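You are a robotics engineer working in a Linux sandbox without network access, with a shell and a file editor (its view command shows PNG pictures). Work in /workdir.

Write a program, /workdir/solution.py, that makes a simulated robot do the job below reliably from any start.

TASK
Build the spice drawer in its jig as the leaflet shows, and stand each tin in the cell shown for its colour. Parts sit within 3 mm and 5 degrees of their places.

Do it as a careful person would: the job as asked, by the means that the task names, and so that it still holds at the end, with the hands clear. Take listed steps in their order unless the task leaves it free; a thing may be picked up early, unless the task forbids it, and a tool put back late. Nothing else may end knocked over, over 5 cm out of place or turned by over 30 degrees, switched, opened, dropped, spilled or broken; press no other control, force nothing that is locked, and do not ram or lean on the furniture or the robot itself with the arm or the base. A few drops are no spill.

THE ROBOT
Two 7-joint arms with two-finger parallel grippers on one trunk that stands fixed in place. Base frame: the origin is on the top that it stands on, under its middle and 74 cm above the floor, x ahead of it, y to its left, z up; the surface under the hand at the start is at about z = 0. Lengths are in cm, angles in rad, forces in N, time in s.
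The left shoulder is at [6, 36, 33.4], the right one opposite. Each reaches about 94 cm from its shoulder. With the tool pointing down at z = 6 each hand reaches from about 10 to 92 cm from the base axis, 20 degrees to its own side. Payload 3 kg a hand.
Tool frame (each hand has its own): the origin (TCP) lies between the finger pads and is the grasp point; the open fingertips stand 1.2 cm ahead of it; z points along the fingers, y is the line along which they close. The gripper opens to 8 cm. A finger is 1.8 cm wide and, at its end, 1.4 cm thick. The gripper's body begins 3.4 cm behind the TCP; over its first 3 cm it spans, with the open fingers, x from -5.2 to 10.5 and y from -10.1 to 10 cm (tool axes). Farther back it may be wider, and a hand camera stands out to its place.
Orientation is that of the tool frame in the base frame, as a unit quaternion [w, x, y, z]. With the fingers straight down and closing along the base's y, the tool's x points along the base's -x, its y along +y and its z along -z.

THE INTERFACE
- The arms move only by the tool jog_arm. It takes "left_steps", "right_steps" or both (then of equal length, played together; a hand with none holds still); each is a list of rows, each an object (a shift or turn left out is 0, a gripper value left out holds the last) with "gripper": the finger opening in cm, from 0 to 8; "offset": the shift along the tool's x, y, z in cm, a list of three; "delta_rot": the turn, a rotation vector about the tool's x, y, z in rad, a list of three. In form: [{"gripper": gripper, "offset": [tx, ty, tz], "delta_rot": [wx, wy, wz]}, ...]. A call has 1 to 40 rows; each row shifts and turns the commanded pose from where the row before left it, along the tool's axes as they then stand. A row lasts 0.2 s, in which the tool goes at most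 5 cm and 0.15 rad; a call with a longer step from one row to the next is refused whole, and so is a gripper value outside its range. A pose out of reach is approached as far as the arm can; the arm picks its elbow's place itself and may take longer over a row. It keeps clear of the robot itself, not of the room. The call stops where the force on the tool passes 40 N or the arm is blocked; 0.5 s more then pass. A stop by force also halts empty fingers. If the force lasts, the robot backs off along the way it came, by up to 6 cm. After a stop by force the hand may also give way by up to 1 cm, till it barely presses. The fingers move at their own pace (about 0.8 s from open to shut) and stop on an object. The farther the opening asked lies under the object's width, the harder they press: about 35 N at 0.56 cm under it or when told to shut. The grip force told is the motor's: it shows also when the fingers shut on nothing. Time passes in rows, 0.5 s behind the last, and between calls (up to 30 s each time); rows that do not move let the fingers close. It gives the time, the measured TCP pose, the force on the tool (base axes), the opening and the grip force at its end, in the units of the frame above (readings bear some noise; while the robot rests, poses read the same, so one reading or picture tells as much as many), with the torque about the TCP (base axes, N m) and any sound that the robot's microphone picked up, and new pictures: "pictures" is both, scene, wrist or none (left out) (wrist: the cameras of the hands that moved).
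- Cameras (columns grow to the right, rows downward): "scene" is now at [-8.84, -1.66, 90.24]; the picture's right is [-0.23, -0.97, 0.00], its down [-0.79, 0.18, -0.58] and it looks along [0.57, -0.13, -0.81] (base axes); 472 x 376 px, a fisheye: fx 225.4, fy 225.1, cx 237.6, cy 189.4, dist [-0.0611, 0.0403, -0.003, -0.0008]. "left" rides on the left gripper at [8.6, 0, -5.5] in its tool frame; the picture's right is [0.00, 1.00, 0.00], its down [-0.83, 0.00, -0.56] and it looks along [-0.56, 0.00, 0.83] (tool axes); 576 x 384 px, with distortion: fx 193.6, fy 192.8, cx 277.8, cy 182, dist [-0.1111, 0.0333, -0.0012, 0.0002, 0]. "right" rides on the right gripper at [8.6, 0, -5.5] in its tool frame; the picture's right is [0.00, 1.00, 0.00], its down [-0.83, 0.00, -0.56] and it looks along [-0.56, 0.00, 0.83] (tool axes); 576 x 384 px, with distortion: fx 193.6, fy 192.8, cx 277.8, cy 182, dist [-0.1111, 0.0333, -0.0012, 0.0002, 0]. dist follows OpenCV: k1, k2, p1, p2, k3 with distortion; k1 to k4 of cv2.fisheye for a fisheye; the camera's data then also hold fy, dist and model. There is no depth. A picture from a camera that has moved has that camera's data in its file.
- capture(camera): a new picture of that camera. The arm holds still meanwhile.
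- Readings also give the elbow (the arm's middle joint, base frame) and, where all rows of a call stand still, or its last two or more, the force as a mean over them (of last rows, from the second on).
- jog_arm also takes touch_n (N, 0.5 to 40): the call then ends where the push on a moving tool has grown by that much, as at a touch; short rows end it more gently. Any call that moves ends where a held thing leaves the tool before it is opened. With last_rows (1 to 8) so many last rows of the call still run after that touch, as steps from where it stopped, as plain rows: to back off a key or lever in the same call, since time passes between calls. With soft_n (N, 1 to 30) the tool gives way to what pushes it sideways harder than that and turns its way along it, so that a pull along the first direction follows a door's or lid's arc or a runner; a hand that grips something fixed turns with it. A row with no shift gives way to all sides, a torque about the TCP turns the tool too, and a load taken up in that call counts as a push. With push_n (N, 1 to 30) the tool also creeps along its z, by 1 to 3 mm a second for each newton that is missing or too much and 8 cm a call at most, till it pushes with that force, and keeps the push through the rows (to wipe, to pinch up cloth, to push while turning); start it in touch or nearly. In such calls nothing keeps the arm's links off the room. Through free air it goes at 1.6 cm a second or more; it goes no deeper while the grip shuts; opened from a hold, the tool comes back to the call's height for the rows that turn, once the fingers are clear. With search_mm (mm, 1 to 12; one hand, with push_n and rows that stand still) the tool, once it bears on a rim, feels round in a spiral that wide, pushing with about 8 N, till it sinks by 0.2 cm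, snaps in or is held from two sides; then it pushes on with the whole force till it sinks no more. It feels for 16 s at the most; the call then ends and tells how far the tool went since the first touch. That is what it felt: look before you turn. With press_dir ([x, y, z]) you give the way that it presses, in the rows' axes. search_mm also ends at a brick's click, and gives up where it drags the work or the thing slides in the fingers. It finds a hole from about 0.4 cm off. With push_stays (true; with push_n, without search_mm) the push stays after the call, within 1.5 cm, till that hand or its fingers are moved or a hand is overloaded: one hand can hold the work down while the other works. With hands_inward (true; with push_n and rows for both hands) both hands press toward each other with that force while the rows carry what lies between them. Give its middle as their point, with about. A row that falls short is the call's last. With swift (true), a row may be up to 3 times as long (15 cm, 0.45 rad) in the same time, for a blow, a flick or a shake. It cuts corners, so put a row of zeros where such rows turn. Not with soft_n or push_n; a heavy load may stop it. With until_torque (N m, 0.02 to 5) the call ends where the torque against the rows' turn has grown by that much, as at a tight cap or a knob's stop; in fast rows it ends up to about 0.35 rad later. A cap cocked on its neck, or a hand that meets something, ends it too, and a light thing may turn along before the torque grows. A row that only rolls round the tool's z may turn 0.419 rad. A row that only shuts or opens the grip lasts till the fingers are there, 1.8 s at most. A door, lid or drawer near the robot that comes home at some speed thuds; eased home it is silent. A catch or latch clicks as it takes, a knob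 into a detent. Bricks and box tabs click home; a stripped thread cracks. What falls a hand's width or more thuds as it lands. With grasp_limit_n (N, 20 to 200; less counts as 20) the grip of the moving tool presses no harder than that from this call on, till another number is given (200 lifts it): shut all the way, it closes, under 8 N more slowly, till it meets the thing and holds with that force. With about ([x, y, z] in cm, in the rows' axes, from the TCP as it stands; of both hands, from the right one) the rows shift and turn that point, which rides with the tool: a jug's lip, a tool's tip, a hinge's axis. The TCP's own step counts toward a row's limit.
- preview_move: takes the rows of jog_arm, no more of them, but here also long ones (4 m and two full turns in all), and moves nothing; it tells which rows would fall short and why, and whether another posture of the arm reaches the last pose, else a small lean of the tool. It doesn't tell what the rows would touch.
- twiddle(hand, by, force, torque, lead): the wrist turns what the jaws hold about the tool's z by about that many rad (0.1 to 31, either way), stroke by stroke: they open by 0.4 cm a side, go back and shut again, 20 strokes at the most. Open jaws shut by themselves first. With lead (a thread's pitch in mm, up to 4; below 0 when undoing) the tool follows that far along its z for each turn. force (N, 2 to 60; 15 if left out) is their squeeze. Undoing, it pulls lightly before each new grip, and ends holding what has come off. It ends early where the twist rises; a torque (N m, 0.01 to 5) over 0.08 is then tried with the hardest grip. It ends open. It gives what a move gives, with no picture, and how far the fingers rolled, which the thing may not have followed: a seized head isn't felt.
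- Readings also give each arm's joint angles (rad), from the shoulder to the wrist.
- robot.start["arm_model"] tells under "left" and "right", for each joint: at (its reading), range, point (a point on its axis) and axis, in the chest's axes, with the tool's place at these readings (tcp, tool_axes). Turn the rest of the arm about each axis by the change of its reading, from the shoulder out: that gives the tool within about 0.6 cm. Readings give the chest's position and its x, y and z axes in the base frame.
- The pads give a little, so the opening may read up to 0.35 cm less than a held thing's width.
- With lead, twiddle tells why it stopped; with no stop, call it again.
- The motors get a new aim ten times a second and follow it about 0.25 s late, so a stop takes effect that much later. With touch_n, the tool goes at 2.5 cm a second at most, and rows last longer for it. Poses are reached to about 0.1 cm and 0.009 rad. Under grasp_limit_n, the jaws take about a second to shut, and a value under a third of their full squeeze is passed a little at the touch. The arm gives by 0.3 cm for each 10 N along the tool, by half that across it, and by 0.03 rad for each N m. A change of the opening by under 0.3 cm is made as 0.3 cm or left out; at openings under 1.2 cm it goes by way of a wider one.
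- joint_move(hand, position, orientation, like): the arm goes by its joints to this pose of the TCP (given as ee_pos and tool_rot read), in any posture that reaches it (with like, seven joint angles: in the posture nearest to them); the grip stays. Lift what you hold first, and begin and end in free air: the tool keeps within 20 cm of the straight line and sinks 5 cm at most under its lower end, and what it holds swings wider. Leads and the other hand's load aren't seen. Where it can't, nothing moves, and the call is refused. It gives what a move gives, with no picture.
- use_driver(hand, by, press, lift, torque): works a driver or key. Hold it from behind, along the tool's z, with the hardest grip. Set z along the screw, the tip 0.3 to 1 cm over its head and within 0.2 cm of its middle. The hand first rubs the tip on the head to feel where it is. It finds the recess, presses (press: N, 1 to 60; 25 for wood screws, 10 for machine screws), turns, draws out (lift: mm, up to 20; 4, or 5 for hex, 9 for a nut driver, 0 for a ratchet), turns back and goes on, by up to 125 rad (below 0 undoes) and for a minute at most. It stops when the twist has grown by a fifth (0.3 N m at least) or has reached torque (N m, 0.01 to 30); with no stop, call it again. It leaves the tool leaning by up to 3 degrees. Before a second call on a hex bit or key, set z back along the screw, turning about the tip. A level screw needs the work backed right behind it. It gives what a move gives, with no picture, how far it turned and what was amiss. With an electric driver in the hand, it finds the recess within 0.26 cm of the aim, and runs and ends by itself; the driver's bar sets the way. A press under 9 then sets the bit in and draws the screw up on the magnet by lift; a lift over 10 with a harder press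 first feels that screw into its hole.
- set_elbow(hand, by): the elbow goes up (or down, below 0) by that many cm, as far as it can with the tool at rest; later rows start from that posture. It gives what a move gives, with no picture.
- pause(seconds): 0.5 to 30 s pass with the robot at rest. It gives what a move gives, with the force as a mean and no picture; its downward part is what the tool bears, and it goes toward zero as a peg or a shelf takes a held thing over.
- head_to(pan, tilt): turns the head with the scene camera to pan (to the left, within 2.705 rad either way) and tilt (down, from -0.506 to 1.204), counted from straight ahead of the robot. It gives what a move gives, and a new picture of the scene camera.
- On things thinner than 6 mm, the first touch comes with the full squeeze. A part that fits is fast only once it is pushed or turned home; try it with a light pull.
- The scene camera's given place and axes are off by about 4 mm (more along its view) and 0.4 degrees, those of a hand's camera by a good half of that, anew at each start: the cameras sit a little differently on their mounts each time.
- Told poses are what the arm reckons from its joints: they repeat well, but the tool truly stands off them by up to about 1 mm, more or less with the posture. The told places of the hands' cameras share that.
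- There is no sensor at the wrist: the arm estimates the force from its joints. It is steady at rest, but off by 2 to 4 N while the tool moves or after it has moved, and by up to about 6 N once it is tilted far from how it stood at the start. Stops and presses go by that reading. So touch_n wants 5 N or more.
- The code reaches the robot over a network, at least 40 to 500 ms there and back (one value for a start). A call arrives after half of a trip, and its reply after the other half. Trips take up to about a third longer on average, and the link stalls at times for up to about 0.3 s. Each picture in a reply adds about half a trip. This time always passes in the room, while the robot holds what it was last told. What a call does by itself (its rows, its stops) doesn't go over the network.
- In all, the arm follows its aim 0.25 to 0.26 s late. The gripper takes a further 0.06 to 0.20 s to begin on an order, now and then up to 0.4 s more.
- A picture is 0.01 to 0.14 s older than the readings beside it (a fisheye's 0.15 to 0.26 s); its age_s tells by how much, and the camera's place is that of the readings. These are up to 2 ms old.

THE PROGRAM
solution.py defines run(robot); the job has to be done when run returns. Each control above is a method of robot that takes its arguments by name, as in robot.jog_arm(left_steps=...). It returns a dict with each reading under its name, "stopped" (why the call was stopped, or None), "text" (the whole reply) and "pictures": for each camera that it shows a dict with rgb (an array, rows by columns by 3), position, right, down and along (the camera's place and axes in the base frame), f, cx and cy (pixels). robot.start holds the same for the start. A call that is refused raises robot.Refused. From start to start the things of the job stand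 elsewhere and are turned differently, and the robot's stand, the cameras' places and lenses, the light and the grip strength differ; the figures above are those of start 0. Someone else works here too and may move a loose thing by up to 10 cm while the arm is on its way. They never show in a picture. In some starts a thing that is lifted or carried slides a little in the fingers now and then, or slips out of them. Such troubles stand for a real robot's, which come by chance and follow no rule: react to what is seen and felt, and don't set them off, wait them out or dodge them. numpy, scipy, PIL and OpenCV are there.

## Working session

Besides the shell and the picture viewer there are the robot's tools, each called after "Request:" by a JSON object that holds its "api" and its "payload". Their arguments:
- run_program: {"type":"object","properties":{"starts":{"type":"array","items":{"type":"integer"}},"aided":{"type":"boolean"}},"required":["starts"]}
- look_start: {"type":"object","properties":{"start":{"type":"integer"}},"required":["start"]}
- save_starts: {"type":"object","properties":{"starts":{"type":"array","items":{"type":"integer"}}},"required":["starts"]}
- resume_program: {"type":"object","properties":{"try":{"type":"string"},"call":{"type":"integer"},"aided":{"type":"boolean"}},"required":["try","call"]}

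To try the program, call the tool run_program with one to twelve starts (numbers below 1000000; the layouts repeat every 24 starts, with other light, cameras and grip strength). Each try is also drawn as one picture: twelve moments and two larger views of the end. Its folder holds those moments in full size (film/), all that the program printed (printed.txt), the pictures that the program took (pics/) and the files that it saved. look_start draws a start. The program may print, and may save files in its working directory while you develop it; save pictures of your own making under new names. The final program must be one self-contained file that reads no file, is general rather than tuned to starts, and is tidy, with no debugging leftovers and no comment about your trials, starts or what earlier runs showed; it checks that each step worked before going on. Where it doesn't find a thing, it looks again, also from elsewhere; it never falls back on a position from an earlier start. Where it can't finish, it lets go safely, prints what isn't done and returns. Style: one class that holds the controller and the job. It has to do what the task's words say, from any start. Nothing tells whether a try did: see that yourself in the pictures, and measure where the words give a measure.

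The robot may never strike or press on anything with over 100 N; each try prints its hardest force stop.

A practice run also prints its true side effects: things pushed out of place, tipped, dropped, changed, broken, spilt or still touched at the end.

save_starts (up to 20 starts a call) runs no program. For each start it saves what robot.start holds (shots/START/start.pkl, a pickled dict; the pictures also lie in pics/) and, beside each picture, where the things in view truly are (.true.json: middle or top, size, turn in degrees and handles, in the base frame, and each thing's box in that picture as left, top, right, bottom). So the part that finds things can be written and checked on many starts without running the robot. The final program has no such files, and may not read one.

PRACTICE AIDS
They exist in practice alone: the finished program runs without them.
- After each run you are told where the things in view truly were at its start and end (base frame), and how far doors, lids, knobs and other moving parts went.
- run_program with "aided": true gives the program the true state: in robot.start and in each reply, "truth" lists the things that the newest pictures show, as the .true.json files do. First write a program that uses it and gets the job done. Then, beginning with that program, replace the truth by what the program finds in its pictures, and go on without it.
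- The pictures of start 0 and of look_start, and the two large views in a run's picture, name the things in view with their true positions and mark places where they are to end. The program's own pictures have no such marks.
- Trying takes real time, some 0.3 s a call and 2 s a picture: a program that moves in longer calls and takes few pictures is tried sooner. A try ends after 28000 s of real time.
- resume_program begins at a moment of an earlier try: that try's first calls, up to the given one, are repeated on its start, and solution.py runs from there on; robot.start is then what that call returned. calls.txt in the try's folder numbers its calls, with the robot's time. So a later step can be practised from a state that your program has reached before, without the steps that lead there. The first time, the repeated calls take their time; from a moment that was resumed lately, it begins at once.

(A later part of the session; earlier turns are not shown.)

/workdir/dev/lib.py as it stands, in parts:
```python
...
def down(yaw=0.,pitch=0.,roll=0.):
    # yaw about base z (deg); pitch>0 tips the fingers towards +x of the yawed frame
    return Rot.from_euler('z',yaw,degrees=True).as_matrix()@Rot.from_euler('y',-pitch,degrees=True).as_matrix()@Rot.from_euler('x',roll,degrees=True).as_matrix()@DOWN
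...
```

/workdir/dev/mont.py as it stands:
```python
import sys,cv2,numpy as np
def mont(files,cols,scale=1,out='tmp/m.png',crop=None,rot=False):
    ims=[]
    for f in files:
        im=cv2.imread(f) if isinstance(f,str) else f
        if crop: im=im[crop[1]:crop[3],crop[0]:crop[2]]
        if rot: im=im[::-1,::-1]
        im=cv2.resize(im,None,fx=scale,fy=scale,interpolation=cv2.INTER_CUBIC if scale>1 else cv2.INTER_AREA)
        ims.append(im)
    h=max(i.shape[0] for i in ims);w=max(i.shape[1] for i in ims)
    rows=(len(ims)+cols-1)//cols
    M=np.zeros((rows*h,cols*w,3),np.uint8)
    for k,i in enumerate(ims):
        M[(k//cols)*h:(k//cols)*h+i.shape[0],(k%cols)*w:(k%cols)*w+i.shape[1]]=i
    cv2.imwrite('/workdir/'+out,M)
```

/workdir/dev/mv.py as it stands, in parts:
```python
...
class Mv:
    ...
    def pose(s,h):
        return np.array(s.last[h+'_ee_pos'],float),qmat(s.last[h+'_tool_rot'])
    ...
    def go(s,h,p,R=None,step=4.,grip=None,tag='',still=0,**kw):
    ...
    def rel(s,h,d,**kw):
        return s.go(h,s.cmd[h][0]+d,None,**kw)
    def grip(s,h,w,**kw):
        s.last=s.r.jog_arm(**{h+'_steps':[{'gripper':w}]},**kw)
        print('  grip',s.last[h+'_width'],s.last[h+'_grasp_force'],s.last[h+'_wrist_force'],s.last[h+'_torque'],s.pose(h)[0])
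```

Request:
{"api": "resume_program", "payload": {"try": "007_start6", "call": 14, "aided": true}}

```text
start 6: the program ran to its end; ended at 50 s after 14 calls; force stops 0; side effects: none; picture: runs/008_start6/film.png
truly, at the start (base frame, cm): drawer side middle [37.1, 18.5, 3.2], turned 0.0 degrees; drawer side middle [37.1, 22.2, 3.2], turned 0.0 degrees; drawer back middle [37.5, 25.9, 3.2], turned 0.0 degrees; long divider middle [37.5, 29.6, 2.4], turned 0.0 degrees; long divider middle [37.5, 33.3, 2.4], turned 0.0 degrees; short divider middle [29.0, 37.0, 2.4], turned 0.0 degrees; short divider middle [29.0, 40.7, 2.4], turned 0.0 degrees; short divider middle [45.9, 37.0, 2.4], turned 0.0 degrees; short divider middle [45.9, 40.7, 2.4], turned 0.0 degrees; paprika tin middle [37.5, -55.6, 3.5], turned 14.0 degrees; sage tin middle [48.4, -52.8, 3.5], turned 61.0 degrees; turmeric tin middle [9.8, -10.8, 3.5], turned 91.0 degrees; pepper tin middle [41.3, -32.2, 3.5], turned -156.0 degrees; mace tin middle [22.1, -47.5, 3.5], turned 97.0 degrees; juniper tin middle [20.7, -30.0, 3.5], turned -160.0 degrees; salt tin middle [29.1, -25.1, 3.5], turned -96.0 degrees
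truly, at the end (base frame, cm): drawer side middle [39.7, 12.4, 3.4], turned 0.0 degrees; drawer side middle [37.1, 22.2, 3.2], turned 0.0 degrees; drawer back middle [37.5, 25.9, 3.2], turned 0.0 degrees; long divider middle [37.5, 29.6, 2.4], turned 0.0 degrees; long divider middle [37.5, 33.3, 2.4], turned 0.0 degrees; short divider middle [29.0, 37.0, 2.4], turned 0.0 degrees; short divider middle [29.0, 40.7, 2.4], turned 0.0 degrees; short divider middle [45.9, 37.0, 2.4], turned 0.0 degrees; short divider middle [45.9, 40.7, 2.4], turned 0.0 degrees; paprika tin middle [37.5, -55.6, 3.5], turned 14.0 degrees; sage tin middle [48.4, -52.8, 3.5], turned 61.0 degrees; turmeric tin middle [9.8, -10.8, 3.5], turned 91.0 degrees; pepper tin middle [41.3, -32.2, 3.5], turned -156.0 degrees; mace tin middle [22.1, -47.5, 3.5], turned 97.0 degrees; juniper tin middle [20.7, -30.0, 3.5], turned -160.0 degrees; salt tin middle [29.1, -25.1, 3.5], turned -96.0 degrees
 l [38.61 12.35  9.5 ] err [ 0.05 -0.04 -0.01] [ 6. -4.  0.] t 23.5 F [-0.4, 1.1, -0.1] [-0.12, -0.01, -0.04] w 1.18
      truth [39.7, 12.4, 7.5] 0.0 1 [4.9, 10.1]
 l [38.61 12.35  8.5 ] err [ 0.02 -0.02 -0.05] [ 6. -4.  0.] t 25.8 F [-0.3, -0.4, -1.2] [-0.02, 0.02, 0.07] w 1.18
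      truth [39.7, 12.4, 6.4] 0.0 1 [3.8, 9.1]
 l [38.61 12.35  8.  ] err [0.01 0.   0.03] [ 6. -4.  0.] t 27.8 F [-0.3, -0.3, -1.0] [-0.06, -0.02, 0.09] w 1.18
      truth [39.7, 12.4, 6.0] 0.0 1 [3.4, 8.6]
 l [38.61 12.35  7.6 ] err [ 0.01 -0.03 -0.01] [ 6. -4. -2.] t 29.7 F [0.1, -0.7, -0.8] [-0.01, 0.12, 0.08] w 1.18
      truth [39.7, 12.4, 5.6] 0.0 1 [3.0, 8.2]
 l [38.61 12.35  7.2 ] err [ 0.02 -0.02  0.01] [ 6. -6. -2.] t 31.6 F [-0.5, -0.4, 0.6] [-0.05, 0.12, 0.02] w 1.18
      truth [39.7, 12.3, 5.2] 0.0 1 [2.5, 7.8]
 l [38.61 12.35  6.8 ] err [ 0.01 -0.03  0.  ] [ 2. -6. -2.] t 33.5 F [-0.2, -2.4, 1.0] [-0.1, 0.13, 0.01] w 1.18
      truth [39.7, 12.3, 4.8] 0.0 1 [2.2, 7.4]
 l [38.61 12.35  6.4 ] err [ 0.   -0.02  0.  ] [ 2. -4. -2.] t 35.4 F [-0.1, -4.1, 0.8] [0.01, -0.01, 0.09] w 1.18
      truth [39.7, 12.3, 4.4] 0.0 0 [1.8, 7.0]
 l [38.61 12.35  6.  ] err [ 0.   -0.03 -0.02] [ 6. -4. -4.] t 37.4 F [-0.3, -1.5, 0.7] [0.09, 0.0, -0.01] w 1.18
      truth [39.7, 12.3, 4.0] 0.0 1 [1.3, 6.6]
 l [38.61 12.35  5.6 ] err [-0.01 -0.01  0.01] [ 2. -4. -4.] t 39.3 F [0.1, -3.6, 0.6] [0.09, 0.03, 0.0] w 1.18
      truth [39.7, 12.4, 3.6] 0.0 0 [1.0, 6.3]
 l [38.61 12.35  5.3 ] err [ 0.02 -0.04  0.13] [ 6. -6. -4.] t 41.0 F [-1.2, -1.1, 4.1] [0.19, 0.16, -0.16] w 1.18
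      truth [39.7, 12.3, 3.4] 0.0 1 [0.8, 6.0]
  grip 2.38 0.0 [-0.5, -0.9, 0.2] [0.21, 0.01, -0.07] [38.62 12.31  5.42]
 l [38.61 12.35 13.  ] err [-0.01 -0.01 -0.04] [ 6. -4. -2.] t 44.4 F [-1.0, 0.9, -1.2] [-0.05, -0.04, -0.02] w 2.38
      truth [39.7, 12.4, 3.4] 0.0 0 [0.8, 6.0]
 l [46.  12.3 11. ] err [ 0.   -0.06 -0.06] [ 2.83 -2.83 -7.07] t 47.9 F [-1.0, -0.3, -0.2] [-0.03, -0.04, 0.0] w 2.38
 l [50.  4. 11.] err [ 0.03 -0.09 -0.09] [ 2.83 -2.83 -2.83] t 49.8 F [-0.5, 0.3, -0.6] [-0.19, 0.05, -0.01] w 2.38
```

```bash
cd /workdir && ls runs/008_start6/pics | tr '\n' ' '; python -c "
import sys,glob; sys.path.insert(0,'dev')
from mont import mont
f=sorted(glob.glob('runs/008_start6/pics/0*_left.png'))[-4:]
mont(f,2,1.5,'tmp/a.png',rot=True)
"
```

```text
018_left.json 018_left.png 019_left.json 019_left.png 021_left.json 021_left.png 022_left.json 022_left.png 023_left.json 023_left.png 025_left.json 025_left.png 026_left.json 026_left.png 027_left.json 027_left.png 029_left.json 029_left.png 030_left.json 030_left.png 031_left.json 031_left.png 034_left.json 034_left.png 035_left.json 035_left.png 037_left.json 037_left.png 
```

View /workdir/tmp/a.png

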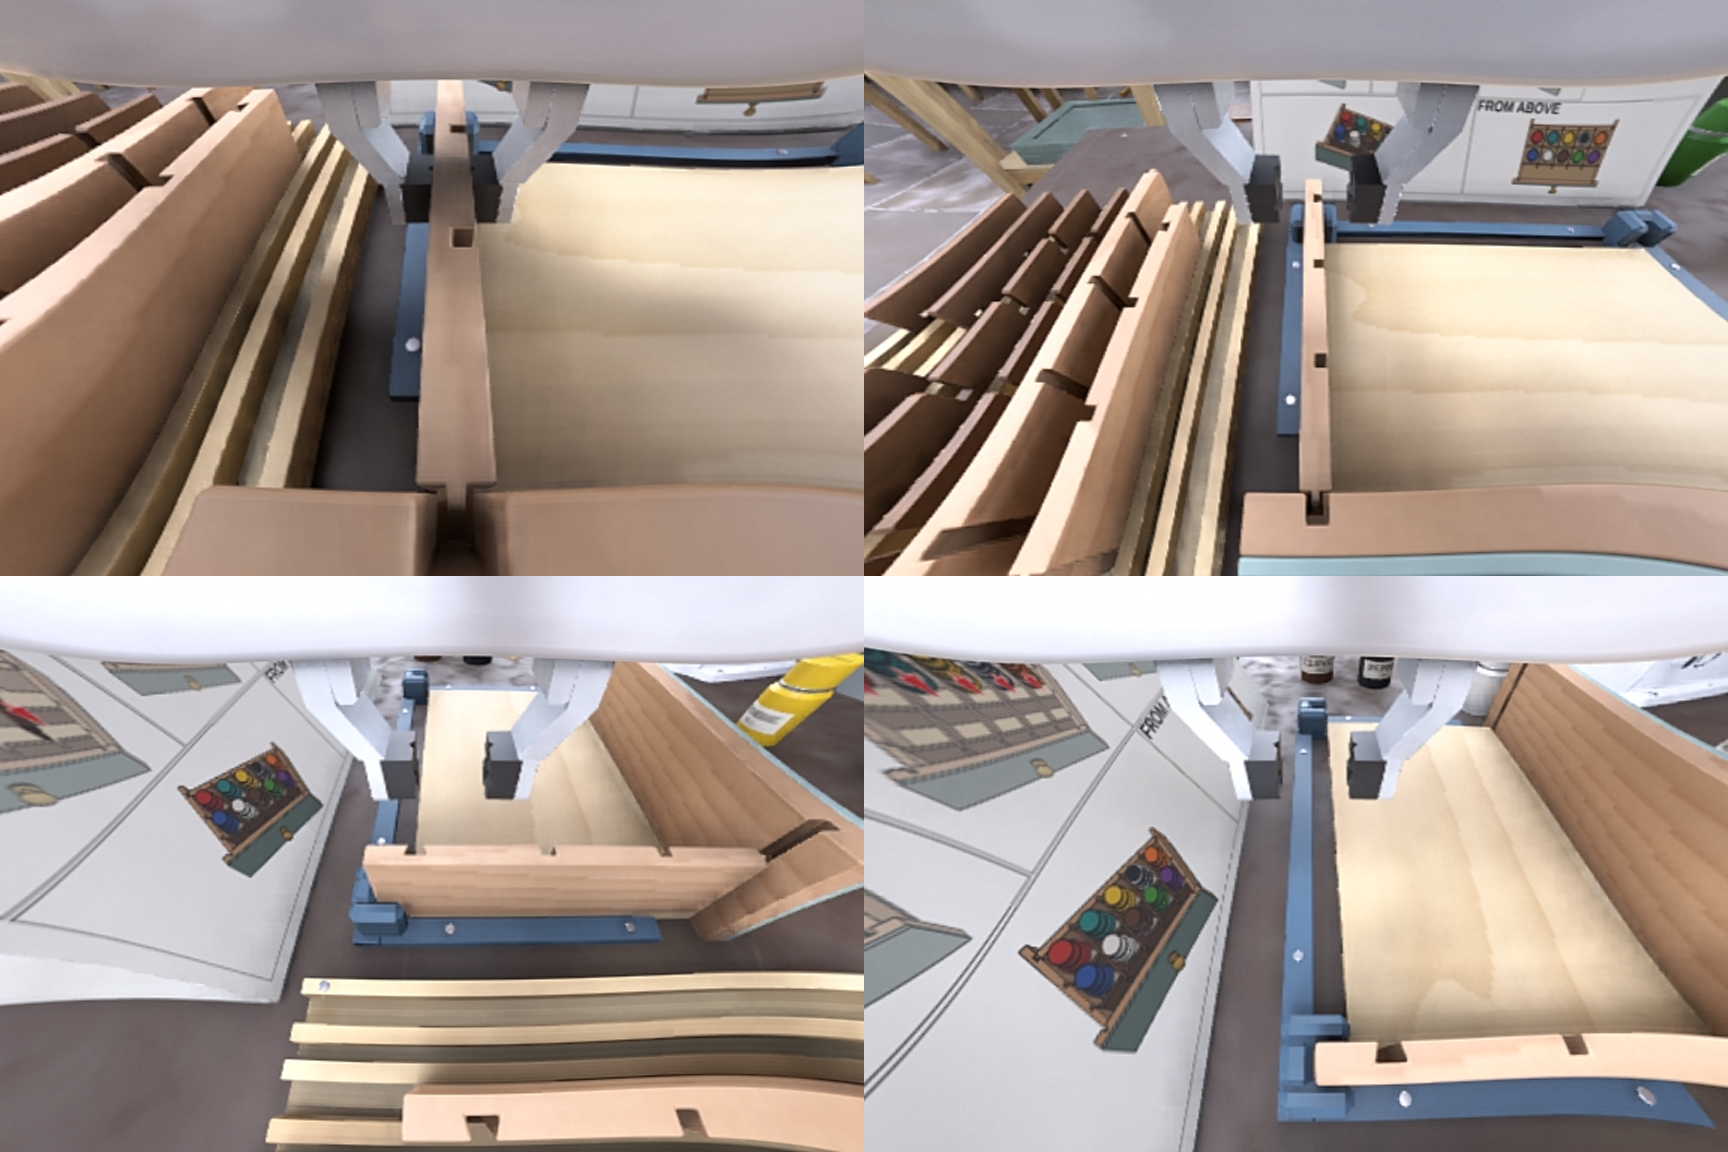

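```bash
cd /workdir && cat > dev/e7.py <<'E'
def tr(r,name,near):
    if 'truth' not in r: return
    T=[t for t in r['truth'] if name in t['name']]
    if not T: return
    t=min(T,key=lambda t:np.linalg.norm(np.array(t['centre'][:2])-near[:2]))
    print('      truth',t['centre'],t['yaw'],t['tilt'],t['foot_top_z'])
def run(robot):
    A=Mv(robot); h='left'; Jx,Jy=30.,-3.
    A.go('right',[45,-45,30],down(0,0))
    jobs=[('side',[Jx+6.1,Jy+21.5],5.8,1.2,[Jx+8.6,Jy+15.3],0,8.2),
          ('side',[Jx+6.1,Jy+25.2],5.8,1.2,[Jx+8.6,Jy-15.3],0,8.2),
          ('back',[Jx+7.5,Jy+28.9],5.8,1.2,[Jx+17.6,Jy],-90,6.0),
          ('long',[Jx+7.5,Jy+32.6],4.2,.6,[Jx+11.3,Jy],-90,6.0),
          ('long',[Jx+7.5,Jy+36.3],4.2,.6,[Jx+5.3,Jy],-90,6.0),
          ('short',[Jx+15.9+2.3,Jy+40],4.2,.6,[Jx+10.6+2.3,Jy+3],0,6.0),
          ('short',[Jx+15.9+2.3,Jy+43.7],4.2,.6,[Jx+10.6+2.3,Jy-3],0,6.0)]
    for name,pk,top,th,pl,yaw,ent in jobs:
        print('=====',name)
        zg=top-0.6; H=zg-0.6
        A.go(h,pk+[15],down(),grip=th+1.2)
        A.go(h,pk+[top+2],down())
        A.rel(h,[0,0,zg-top-2],step=1.5)
        A.grip(h,0)
        A.go(h,pk+[15],down(),step=2)
        A.go(h,pl+[15],down(yaw))
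        r=A.go(h,pl+[ent+H+0.4],down(yaw),pictures='wrist'); tr(r,name,pl)
        r=A.rel(h,[0,0,-1.5],step=.15,touch_n=7,pictures='wrist'); tr(r,name,pl)
        if r['stopped']:
            r=A.last=robot.jog_arm(left_steps=[{}]*3,push_n=8,search_mm=3,pictures='wrist'); print(r['text'][-500:]); tr(r,name,pl)
            A.cmd[h]=A.pose(h)
        p=A.cmd[h][0]
        r=A.go(h,[p[0],p[1],0.8+H-0.4],step=.25,touch_n=15,pictures='wrist'); tr(r,name,pl)
        if A.pose(h)[0][2]>.8+H+0.3:
            print('NOT SEATED'); return
        A.grip(h,th+1.2)
        r=A.go(h,pl+[13],down(yaw),pictures='wrist'); tr(r,name,pl)
E
cat dev/lib.py dev/mv.py dev/e7.py > solution.py
```

```text
(no output)
```

Request:
{"api": "run_program", "payload": {"starts": [6], "aided": true}}

```text
start 6: the program ran to its end; ended at 125 s after 54 calls; force stops 1, the hardest at 40 N; side effects: drawer long is still touched; drawer base is still touched; picture: runs/009_start6/film.png
truly, at the start (base frame, cm): drawer side middle [37.1, 18.5, 3.2], turned 0.0 degrees; drawer side middle [37.1, 22.2, 3.2], turned 0.0 degrees; drawer back middle [37.5, 25.9, 3.2], turned 0.0 degrees; long divider middle [37.5, 29.6, 2.4], turned 0.0 degrees; long divider middle [37.5, 33.3, 2.4], turned 0.0 degrees; short divider middle [29.0, 37.0, 2.4], turned 0.0 degrees; short divider middle [29.0, 40.7, 2.4], turned 0.0 degrees; short divider middle [45.9, 37.0, 2.4], turned 0.0 degrees; short divider middle [45.9, 40.7, 2.4], turned 0.0 degrees; paprika tin middle [37.5, -55.6, 3.5], turned 14.0 degrees; sage tin middle [48.4, -52.8, 3.5], turned 61.0 degrees; turmeric tin middle [9.8, -10.8, 3.5], turned 91.0 degrees; pepper tin middle [41.3, -32.2, 3.5], turned -156.0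 degrees; mace tin middle [22.1, -47.5, 3.5], turned 97.0 degrees; juniper tin middle [20.7, -30.0, 3.5], turned -160.0 degrees; salt tin middle [29.1, -25.1, 3.5], turned -96.0 degrees
truly, at the end (base frame, cm): drawer side middle [39.6, 12.3, 3.4], turned 0.0 degrees; drawer side middle [39.6, -18.3, 3.4], turned 0.0 degrees; drawer back middle [47.6, -3.0, 3.4], turned -90.0 degrees; long divider middle [41.3, -3.0, 2.6], turned -90.0 degrees; long divider middle [35.3, -3.0, 3.5], turned -90.0 degrees; short divider middle [29.0, 37.0, 2.4], turned 0.0 degrees; short divider middle [29.0, 40.7, 2.4], turned 0.0 degrees; short divider middle [45.9, 37.0, 2.4], turned 0.0 degrees; short divider middle [45.9, 40.7, 2.4], turned 0.0 degrees; paprika tin middle [37.5, -55.6, 3.5], turned 14.0 degrees; sage tin middle [48.4, -52.8, 3.5], turned 61.0 degrees; turmeric tin middle [9.8, -10.8, 3.5], turned 91.0 degrees; pepper tin middle [41.3, -32.2, 3.5], turned -156.0 degrees; mace tin middle [22.1, -47.5, 3.5], turned 97.0 degrees; juniper tin middle [20.7, -30.0, 3.5], turned -160.0 degrees; salt tin middle [29.1, -25.1, 3.5], turned -96.0 degrees
29.6  3.6] err [ 0.09 -0.05  0.02] [ 2. -2. -2.] t 83.5 F [-1.0, -0.3, -1.0] [0.11, -0.09, 0.05] w 1.78
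  grip 0.56 23.1 [-1.0, -0.4, -0.9] [0.09, -0.11, 0.06] [37.56 29.56  3.61]
 l [37.5 29.6 15. ] err [ 0.09 -0.07  0.04] [ 2. -2. -2.] t 87.2 F [-0.2, -0.4, -0.8] [0.05, 0.05, 0.06] w 0.56
 l [41.3 -3.  15. ] err [ 0.07 -0.06 -0.1 ] [ 1.41 -1.41 -1.41] t 90.5 F [-0.4, -0.5, -0.1] [0.0, 0.08, 0.06] w 0.56
 l [41.3 -3.   9.4] err [ 0.06 -0.04 -0.08] [ 0.   -2.83  1.41] t 91.8 F [-0.6, -0.3, -0.6] [0.03, -0.05, 0.0] w 0.56
      truth [41.4, -3.0, 8.1] -90.0 0 [6.3, 9.9]
 l [41.3 -3.   7.9] err [ 0.07  0.01 -0.06] [ 0.   -2.83  1.41] t 94.9 F [-1.4, -1.0, -0.6] [0.18, -0.07, 0.05] w 0.56
      truth [41.4, -2.9, 6.6] -90.0 0 [4.8, 8.5]
 l [41.3 -3.   3.4] err [ 0.11 -0.03  0.42] [-1.41 -1.41  1.41] t 99.6 F [-3.7, 2.9, 10.3] [-0.09, 0.06, 0.06] w 0.56
      truth [41.4, -3.0, 2.6] -90.0 0 [0.8, 4.4]
  grip 1.84 0.0 [-0.3, -0.7, -0.7] [-0.01, 0.04, 0.1] [41.41 -3.04  3.81]
 l [41.3 -3.  13. ] err [ 0.06 -0.02 -0.04] [-1.41 -1.41  1.41] t 103.2 F [-1.3, -0.5, -1.3] [-0.04, -0.03, -0.03] w 1.84
      truth [41.4, -3.0, 2.6] -90.0 0 [0.8, 4.4]
===== long
 l [37.5 33.3 15. ] err [0.05 0.02 0.03] [-2. -4.  0.] t 106.7 F [0.1, -1.1, -1.3] [0.05, -0.01, 0.04] w 1.84
 l [37.5 33.3  6.2] err [ 0.15 -0.01  0.15] [ 4. -2. -4.] t 108.2 F [0.3, 0.1, -0.5] [-0.01, 0.01, -0.01] w 1.84
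 l [37.5 33.3  3.6] err [ 0.11 -0.02  0.09] [ 2. -2. -2.] t 109.6 F [0.3, -1.9, -0.7] [0.22, -0.05, 0.03] w 1.84
  grip 0.56 23.0 [0.4, -1.9, -0.5] [0.23, -0.08, 0.04] [37.6  33.28  3.7 ]
 l [37.5 33.3 15. ] err [ 0.07 -0.04  0.08] [ 2. -2. -2.] t 113.2 F [-0.4, 0.5, -1.3] [-0.16, 0.06, -0.05] w 0.56
 l [35.3 -3.  15. ] err [ 0.05 -0.09 -0.03] [-2.83 -0.   -0.  ] t 116.5 F [-0.8, 0.7, -2.2] [-0.05, -0.02, -0.08] w 0.56
 l [35.3 -3.   9.4] err [ 0.02 -0.03 -0.08] [-2.83 -0.    1.41] t 117.8 F [-0.1, -0.1, 0.9] [-0.02, -0.01, -0.02] w 0.56
      truth [35.3, -2.9, 8.0] -90.0 0 [6.2, 9.8]
 l [35.3 -3.   7.9] err [ 0.06 -0.01 -0.03] [-2.83 -0.    1.41] t 120.9 F [-1.4, -0.1, -0.1] [-0.05, -0.14, 0.04] w 0.56
      truth [35.3, -2.9, 6.6] -90.0 0 [4.8, 8.4]
STOPPED stopped in row 15 (left hand): the force on the tool passed its limit at 40 N (the readings are from after the stop); the commanded pose is now the measured one
 l [35.3 -3.   3.4] err [ 0.01 -0.02  1.36] [-7.07  4.24 -1.41] t 125.0 F [-0.8, 0.0, -0.7] [0.03, 0.03, 0.06] w 0.56
      truth [35.3, -2.9, 3.5] -90.0 0 [1.6, 5.3]
NOT SEATED
```

```bash
cd /workdir && grep -v "15\. *\] err" runs/009_start6/printed.txt | head -52 | cut -c1-150; cat runs/009_start6/calls.txt | tr '\n' ';'; python -c "
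import sys,glob; sys.path.insert(0,'dev')
from mont import mont
f=sorted(glob.glob('runs/009_start6/pics/0*_left.png'))[-11:]
print(f)
mont([f[i] for i in [0,1,3,4,5,7,8,9,10]],3,1,'tmp/a.png',rot=True)
"
```

```text
 r [ 45. -45.  30.] err [-0.15 -0.06  0.  ] [ 4. -2.  0.] t 2.3 F [1.7, -0.1, 0.3] [-0.08, 0.24, -0.1] w 8.0
===== side
 l [36.1 18.5  7.8] err [ 0.01  0.02 -0.03] [ 0.  2. -2.] t 5.8 F [-0.9, 0.2, 0.2] [-0.1, 0.01, -0.01] w 2.44
 l [36.1 18.5  5.2] err [-0.04 -0.03 -0.04] [0. 2. 0.] t 7.1 F [-0.1, 0.7, -0.6] [-0.11, -0.08, 0.02] w 2.44
  grip 1.18 23.6 [-0.3, 0.6, 0.7] [-0.16, 0.1, 0.03] [36.05 18.48  5.18]
 l [38.6 12.3 13.2] err [-0.04  0.   -0.06] [-2.  2.  0.] t 13.1 F [-0.6, -0.8, -1.7] [0.07, -0.07, 0.11] w 1.18
      truth [39.6, 12.3, 11.2] 0.0 0 [8.6, 13.8]
 l [38.6 12.3 11.7] err [-0.07  0.02 -0.04] [-2.  2.  0.] t 16.2 F [0.4, -0.2, -2.4] [-0.05, 0.1, 0.1] w 1.18
      truth [39.6, 12.3, 9.7] 0.0 0 [7.1, 12.3]
STOPPED stopped in row 27 (left hand): the force on the tool changed by as much as was asked; the commanded pose now lies on the row's line, as far al
 l [38.6 12.3  5. ] err [-0.04  0.01  0.37] [-2.  0.  0.] t 22.8 F [0.0, 1.4, -0.6] [-0.1, 0.07, 0.08] w 1.18
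      truth [39.6, 12.3, 3.4] 0.0 0 [0.8, 6.0]
  grip 2.38 0.0 [-0.2, 1.4, -0.1] [-0.08, 0.01, 0.06] [38.56 12.3   5.37]
 l [38.6 12.3 13. ] err [-0.04 -0.05 -0.02] [-2.  0.  0.] t 25.8 F [-0.5, -0.4, -0.7] [0.16, 0.06, -0.06] w 2.38
      truth [39.6, 12.3, 3.4] 0.0 0 [0.8, 6.0]
===== side
 l [36.1 22.2  7.8] err [0.06 0.   0.03] [0. 2. 0.] t 28.9 F [0.3, -0.2, 0.1] [-0.01, 0.1, 0.12] w 2.38
 l [36.1 22.2  5.2] err [ 0.05 -0.05 -0.06] [ 0.  2. -2.] t 30.2 F [-0.3, -1.0, -0.6] [0.05, -0.01, 0.07] w 2.38
  grip 1.18 23.2 [-0.3, -1.1, 0.6] [0.05, 0.16, 0.08] [36.15 22.17  5.17]
 l [ 38.6 -18.3  13.2] err [ 0.06 -0.02 -0.08] [4. 0. 0.] t 37.9 F [-1.0, -1.0, -1.0] [0.08, -0.04, -0.12] w 1.18
      truth [39.6, -18.3, 11.1] 0.0 180 [8.5, 13.7]
 l [ 38.6 -18.3  11.7] err [ 0.05 -0.02 -0.05] [4. 0. 0.] t 41.0 F [-0.8, -0.7, -1.6] [0.11, 0.01, -0.06] w 1.18
      truth [39.6, -18.3, 9.7] 0.0 180 [7.1, 12.3]
 l [ 38.6 -18.3   5. ] err [ 0.09 -0.06  0.39] [ 6.  0. -2.] t 47.5 F [-2.3, 4.1, 11.4] [0.23, 0.09, -0.07] w 1.18
      truth [39.7, -18.3, 3.4] 0.0 180 [0.8, 6.0]
  grip 2.38 0.0 [-0.3, -0.6, 0.2] [0.15, 0.04, -0.03] [ 38.66 -18.36   5.38]
 l [ 38.6 -18.3  13. ] err [ 0.03 -0.02 -0.09] [ 4. -2. -2.] t 50.9 F [-1.7, -0.2, -0.2] [-0.01, -0.2, -0.06] w 2.38
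      truth [39.6, -18.3, 3.4] 0.0 180 [0.8, 6.0]
===== back
 l [37.5 25.9  7.8] err [ 0.06 -0.04  0.01] [ 6.  0. -2.] t 55.7 F [-1.0, -0.5, -0.2] [-0.14, -0.03, 0.05] w 2.38
 l [37.5 25.9  5.2] err [ 0.07  0.03 -0.02] [ 6.  0. -2.] t 57.0 F [-0.4, -0.1, 0.0] [-0.07, 0.09, 0.04] w 2.38
  grip 1.2 22.8 [-0.3, 0.0, 0.6] [-0.08, -0.07, 0.02] [37.58 25.93  5.2 ]
 l [47.6 -3.  11. ] err [ 0.04 -0.12 -0.02] [ 0.   -5.66 -0.  ] t 65.2 F [-0.8, -1.2, -0.1] [0.03, -0.07, 0.04] w 1.2
      truth [47.6, -3.1, 9.0] -90.0 1 [6.4, 11.6]
 l [47.6 -3.   9.5] err [ 0.05 -0.07 -0.  ] [ 1.41 -4.24 -0.  ] t 68.3 F [-1.8, -0.9, -1.5] [0.16, -0.13, 0.05] w 1.2
      truth [47.7, -3.0, 7.5] -90.0 1 [4.9, 10.1]
 l [47.6 -3.   5. ] err [ 0.09 -0.05  0.39] [ 1.41 -1.41 -0.  ] t 73.3 F [-2.3, 3.4, 8.8] [0.1, 0.24, 0.01] w 1.2
      truth [47.7, -3.0, 3.4] -90.0 0 [0.8, 6.0]
  grip 2.38 0.0 [0.1, -1.0, -0.9] [0.19, 0.11, 0.08] [47.7  -3.06  5.38]
 l [47.6 -3.  13. ] err [ 0.06 -0.06 -0.16] [ 0.   -2.83 -0.  ] t 77.1 F [-1.3, -0.5, -0.6] [0.03, -0.05, -0.02] w 2.38
      truth [47.7, -3.0, 3.4] -90.0 0 [0.8, 6.0]
===== long
 l [37.5 29.6  6.2] err [ 0.12 -0.05  0.05] [ 4. -2. -2.] t 82.2 F [-0.3, -0.2, -0.4] [-0.08, -0.12, 0.01] w 1.78
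 l [37.5 29.6  3.6] err [ 0.09 -0.05  0.02] [ 2. -2. -2.] t 83.5 F [-1.0, -0.3, -1.0] [0.11, -0.09, 0.05] w 1.78
  grip 0.56 23.1 [-1.0, -0.4, -0.9] [0.09, -0.11, 0.06] [37.56 29.56  3.61]
 l [41.3 -3.   9.4] err [ 0.06 -0.04 -0.08] [ 0.   -2.83  1.41] t 91.8 F [-0.6, -0.3, -0.6] [0.03, -0.05, 0.0] w 0.56
      truth [41.4, -3.0, 8.1] -90.0 0 [6.3, 9.9]
 l [41.3 -3.   7.9] err [ 0.07  0.01 -0.06] [ 0.   -2.83  1.41] t 94.9 F [-1.4, -1.0, -0.6] [0.18, -0.07, 0.05] w 0.56
      truth [41.4, -2.9, 6.6] -90.0 0 [4.8, 8.5]
 l [41.3 -3.   3.4] err [ 0.11 -0.03  0.42] [-1.41 -1.41  1.41] t 99.6 F [-3.7, 2.9, 10.3] [-0.09, 0.06, 0.06] w 0.56
      truth [41.4, -3.0, 2.6] -90.0 0 [0.8, 4.4]
  grip 1.84 0.0 [-0.3, -0.7, -0.7] [-0.01, 0.04, 0.1] [41.41 -3.04  3.81]
1 2.3 s jog_arm;2 4.5 s jog_arm;3 5.8 s jog_arm;4 7.1 s jog_arm;5 8.6 s jog_arm;6 10.7 s jog_arm;7 12.0 s jog_arm;8 13.1 s jog_arm;9 16.2 s jog_arm;10 22.8 s jog_arm;11 24.3 s jog_arm;12 25.8 s jog_arm;13 27.5 s jog_arm;14 28.9 s jog_arm;15 30.2 s jog_arm;16 31.7 s jog_arm;17 33.6 s jog_arm;18 36.8 s jog_arm;19 37.9 s jog_arm;20 41.0 s jog_arm;21 47.5 s jog_arm;22 49.5 s jog_arm;23 50.9 s jog_arm;24 54.4 s jog_arm;25 55.7 s jog_arm;26 57.0 s jog_arm;27 58.4 s jog_arm;28 60.3 s jog_arm;29 64.1 s jog_arm;30 65.2 s jog_arm;31 68.3 s jog_arm;32 73.3 s jog_arm;33 75.7 s jog_arm;34 77.1 s jog_arm;35 80.6 s jog_arm;36 82.2 s jog_arm;37 83.5 s jog_arm;38 85.0 s jog_arm;39 87.2 s jog_arm;40 90.5 s jog_arm;41 91.8 s jog_arm;42 94.9 s jog_arm;43 99.6 s jog_arm;44 101.6 s jog_arm;45 103.2 s jog_arm;46 106.7 s jog_arm;47 108.2 s jog_arm;48 109.6 s jog_arm;49 111.1 s jog_arm;50 113.2 s jog_arm;51 116.5 s jog_arm;52 117.8 s jog_arm;53 120.9 s jog_arm;54 125.0 s jog_arm;['runs/009_start6/pics/038_left.png', 'runs/009_start6/pics/039_left.png',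 'runs/009_start6/pics/041_left.png', 'runs/009_start6/pics/044_left.png', 'runs/009_start6/pics/053_left.png', 'runs/009_start6/pics/054_left.png', 'runs/009_start6/pics/056_left.png', 'runs/009_start6/pics/059_left.png', 'runs/009_start6/pics/068_left.png', 'runs/009_start6/pics/069_left.png', 'runs/009_start6/pics/070_left.png']
```

View /workdir/tmp/a.png

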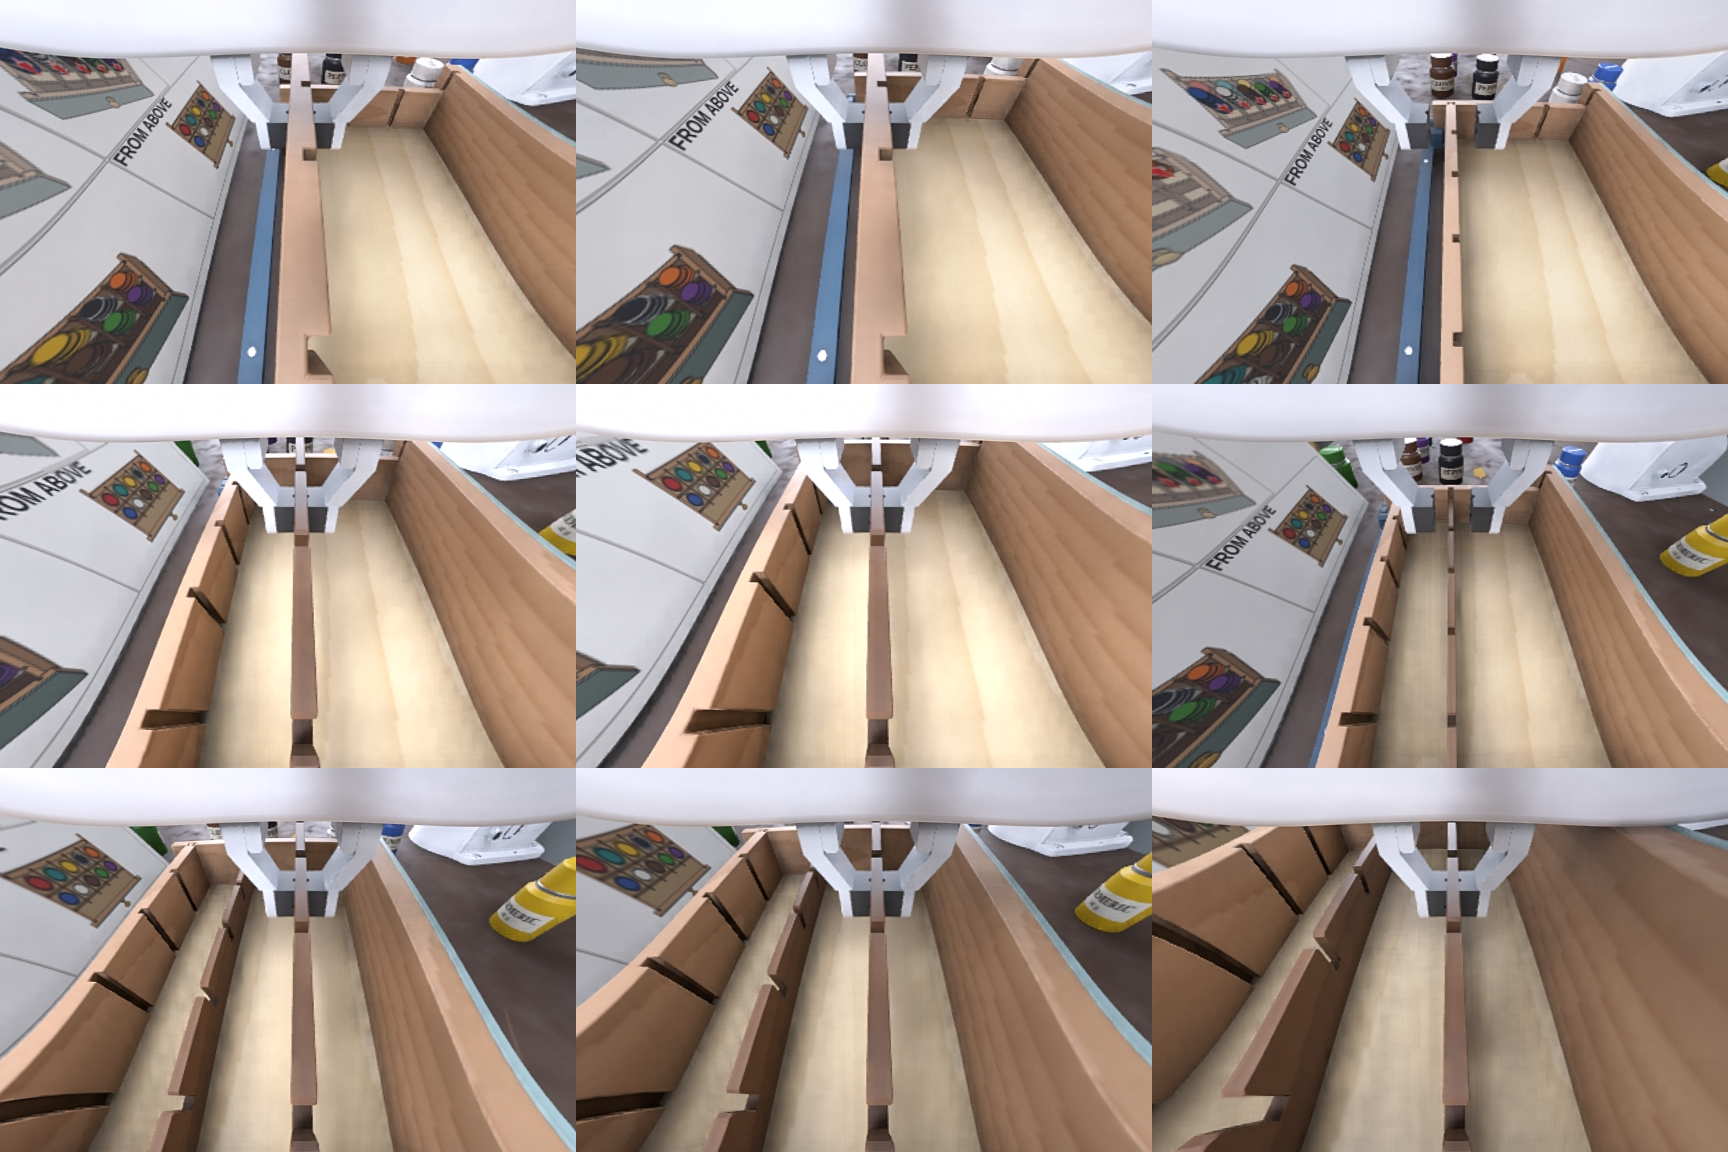

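```bash
cd /workdir && cat > dev/e8.py <<'E'
def tr(r,name,near):
    if 'truth' not in r: return
    T=[t for t in r['truth'] if name in t['name']]
    if not T: return
    t=min(T,key=lambda t:np.linalg.norm(np.array(t['centre'][:2])-near[:2]))
    return (t['centre'],t['yaw'],t['tilt'],t['foot_top_z'])
import io,contextlib
def run(robot):
    A=Mv(robot); h='left'
    P=np.array([41.3,-3,9.4]); A.cmd[h]=(P,down(-90))
    for d in [(.05,0),(-.15,0),(.1,0),(-.2,0),(.15,0),(-.25,0),(0,.1),(0,-.1),(0,.15),(0,-.15),(0,.2),(0,-.2),(0,.3),(0,-.3),(.25,0)]:
      with contextlib.redirect_stdout(io.StringIO()):
        A.go(h,P+[d[0],d[1],0]); p0=A.pose(h)[0]-P
        r=A.rel(h,[0,0,-1.5],step=.15,touch_n=7,pictures='wrist')
        p1=A.pose(h)[0]-P; t=tr(r,'long',P)
        A.go(h,P+[d[0],d[1],0])
      print(d,p0,p1,bool(r['stopped']),r['left_wrist_force'],r['left_torque'],t)
E
cat dev/lib.py dev/mv.py dev/e8.py > solution.py
```

```text
(no output)
```

Request:
{"api": "resume_program", "payload": {"try": "009_start6", "call": 41, "aided": true}}

```text
start 6: the program ran to its end; ended at 170 s after 45 calls; force stops 0; side effects: drawer long is still touched; picture: runs/010_start6/film.png
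truly, at the start (base frame, cm): drawer side middle [37.1, 18.5, 3.2], turned 0.0 degrees; drawer side middle [37.1, 22.2, 3.2], turned 0.0 degrees; drawer back middle [37.5, 25.9, 3.2], turned 0.0 degrees; long divider middle [37.5, 29.6, 2.4], turned 0.0 degrees; long divider middle [37.5, 33.3, 2.4], turned 0.0 degrees; short divider middle [29.0, 37.0, 2.4], turned 0.0 degrees; short divider middle [29.0, 40.7, 2.4], turned 0.0 degrees; short divider middle [45.9, 37.0, 2.4], turned 0.0 degrees; short divider middle [45.9, 40.7, 2.4], turned 0.0 degrees; paprika tin middle [37.5, -55.6, 3.5], turned 14.0 degrees; sage tin middle [48.4, -52.8, 3.5], turned 61.0 degrees; turmeric tin middle [9.8, -10.8, 3.5], turned 91.0 degrees; pepper tin middle [41.3, -32.2, 3.5], turned -156.0 degrees; mace tin middle [22.1, -47.5, 3.5], turned 97.0 degrees; juniper tin middle [20.7, -30.0, 3.5], turned -160.0 degrees; salt tin middle [29.1, -25.1, 3.5], turned -96.0 degrees
truly, at the end (base frame, cm): drawer side middle [39.6, 12.3, 3.4], turned 0.0 degrees; drawer side middle [39.7, -18.3, 3.4], turned 0.0 degrees; drawer back middle [47.6, -3.0, 3.4], turned -90.0 degrees; long divider middle [41.5, -2.9, 8.2], turned -90.0 degrees; long divider middle [37.5, 33.3, 2.4], turned 0.0 degrees; short divider middle [29.0, 37.0, 2.4], turned 0.0 degrees; short divider middle [29.0, 40.7, 2.4], turned 0.0 degrees; short divider middle [45.9, 37.0, 2.4], turned 0.0 degrees; short divider middle [45.9, 40.7, 2.4], turned 0.0 degrees; paprika tin middle [37.5, -55.6, 3.5], turned 14.0 degrees; sage tin middle [48.4, -52.8, 3.5], turned 61.0 degrees; turmeric tin middle [9.8, -10.8, 3.5], turned 91.0 degrees; pepper tin middle [41.3, -32.2, 3.5], turned -156.0 degrees; mace tin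 middle [22.1, -47.5, 3.5], turned 97.0 degrees; juniper tin middle [20.7, -30.0, 3.5], turned -160.0 degrees; salt tin middle [29.1, -25.1, 3.5], turned -96.0 degrees
(0.05, 0) [ 0.08  0.   -0.04] [ 0.13  0.02 -1.53] False [-0.7, -0.1, -0.5] [0.13, 0.09, 0.03] ([41.4, -2.9, 6.7], -90.0, 0, [4.8, 8.5])
(-0.15, 0) [-0.12 -0.05 -0.04] [-0.14 -0.11 -0.4 ] True [-1.3, -1.2, -0.1] [0.07, -0.09, 0.01] ([41.2, -3.0, 7.8], -90.0, 0, [6.0, 9.6])
(0.1, 0) [0.2  0.1  0.01] [ 0.13  0.06 -1.51] False [-1.3, -0.5, -0.3] [-0.05, -0.01, 0.17] ([41.4, -2.9, 6.7], -90.0, 0, [4.9, 8.5])
(-0.2, 0) [-0.1   0.05  0.01] [-0.13  0.02 -0.39] True [-0.1, -1.0, 1.0] [-0.08, -0.09, -0.01] ([41.2, -2.9, 7.8], -90.0, 0, [6.0, 9.6])
(0.15, 0) [ 0.17  0.06 -0.03] [ 0.13  0.05 -1.48] False [-1.5, -1.1, 0.0] [0.2, 0.01, 0.06] ([41.4, -2.9, 6.7], -90.0, 0, [4.9, 8.5])
(-0.25, 0) [-0.26  0.09 -0.03] [-0.3   0.04 -0.4 ] True [-0.9, -0.4, -0.3] [0.11, -0.07, 0.06] ([41.0, -2.9, 7.8], -90.0, 0, [6.0, 9.6])
(0, 0.1) [ 0.08  0.1  -0.03] [ 0.05  0.09 -1.55] False [-0.5, -1.0, 0.1] [0.2, -0.01, -0.06] ([41.4, -2.9, 6.7], -90.0, 0, [4.8, 8.5])
(0, -0.1) [ 0.03 -0.07 -0.05] [ 0.04 -0.08 -1.53] False [-0.5, -0.6, -0.2] [0.18, -0.04, -0.18] ([41.3, -3.0, 6.7], -90.0, 0, [4.8, 8.6])
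(0, 0.15) [ 0.02  0.15 -0.01] [ 0.09  0.05 -1.38] False [0.7, -4.0, 1.2] [0.27, 0.34, 0.13] ([41.4, -2.9, 6.8], -90.0, 3, [4.2, 9.5])
(0, -0.15) [ 0.07 -0.16  0.01] [ 0.01 -0.14 -1.55] False [-1.5, -0.4, 0.9] [0.09, -0.12, -0.05] ([41.3, -3.0, 6.7], -90.0, 3, [4.1, 9.2])
(0, 0.2) [0.03 0.2  0.  ] [ 0.04  0.26 -1.41] False [-1.4, -0.9, 0.8] [0.44, -0.02, 0.15] ([41.3, -2.6, 6.8], -90.0, 4, [4.0, 9.6])
(0, -0.2) [ 0.05 -0.16 -0.02] [ 0.01 -0.24 -1.5 ] False [-0.4, 1.1, -1.1] [-0.13, 0.05, -0.04] ([41.3, -3.1, 6.7], -90.0, 4, [3.9, 9.5])
(0, 0.3) [ 0.05  0.34 -0.04] [ 0.07  0.3  -1.44] False [-1.5, -1.0, 1.5] [0.27, -0.05, -0.03] ([41.3, -2.6, 6.8], -90.0, 4, [3.9, 9.6])
(0, -0.3) [ 0.   -0.28 -0.02] [ 0.   -0.28 -1.49] False [-0.3, 1.3, 0.2] [-0.16, -0.11, 0.04] ([41.3, -3.2, 6.7], -90.0, 4, [3.9, 9.5])
(0.25, 0) [ 0.26  0.02 -0.05] [ 0.27  0.   -1.4 ] False [-0.5, -1.0, 1.0] [0.27, 0.09, -0.11] ([41.5, -2.9, 6.8], -91.0, 4, [4.0, 9.6])
```

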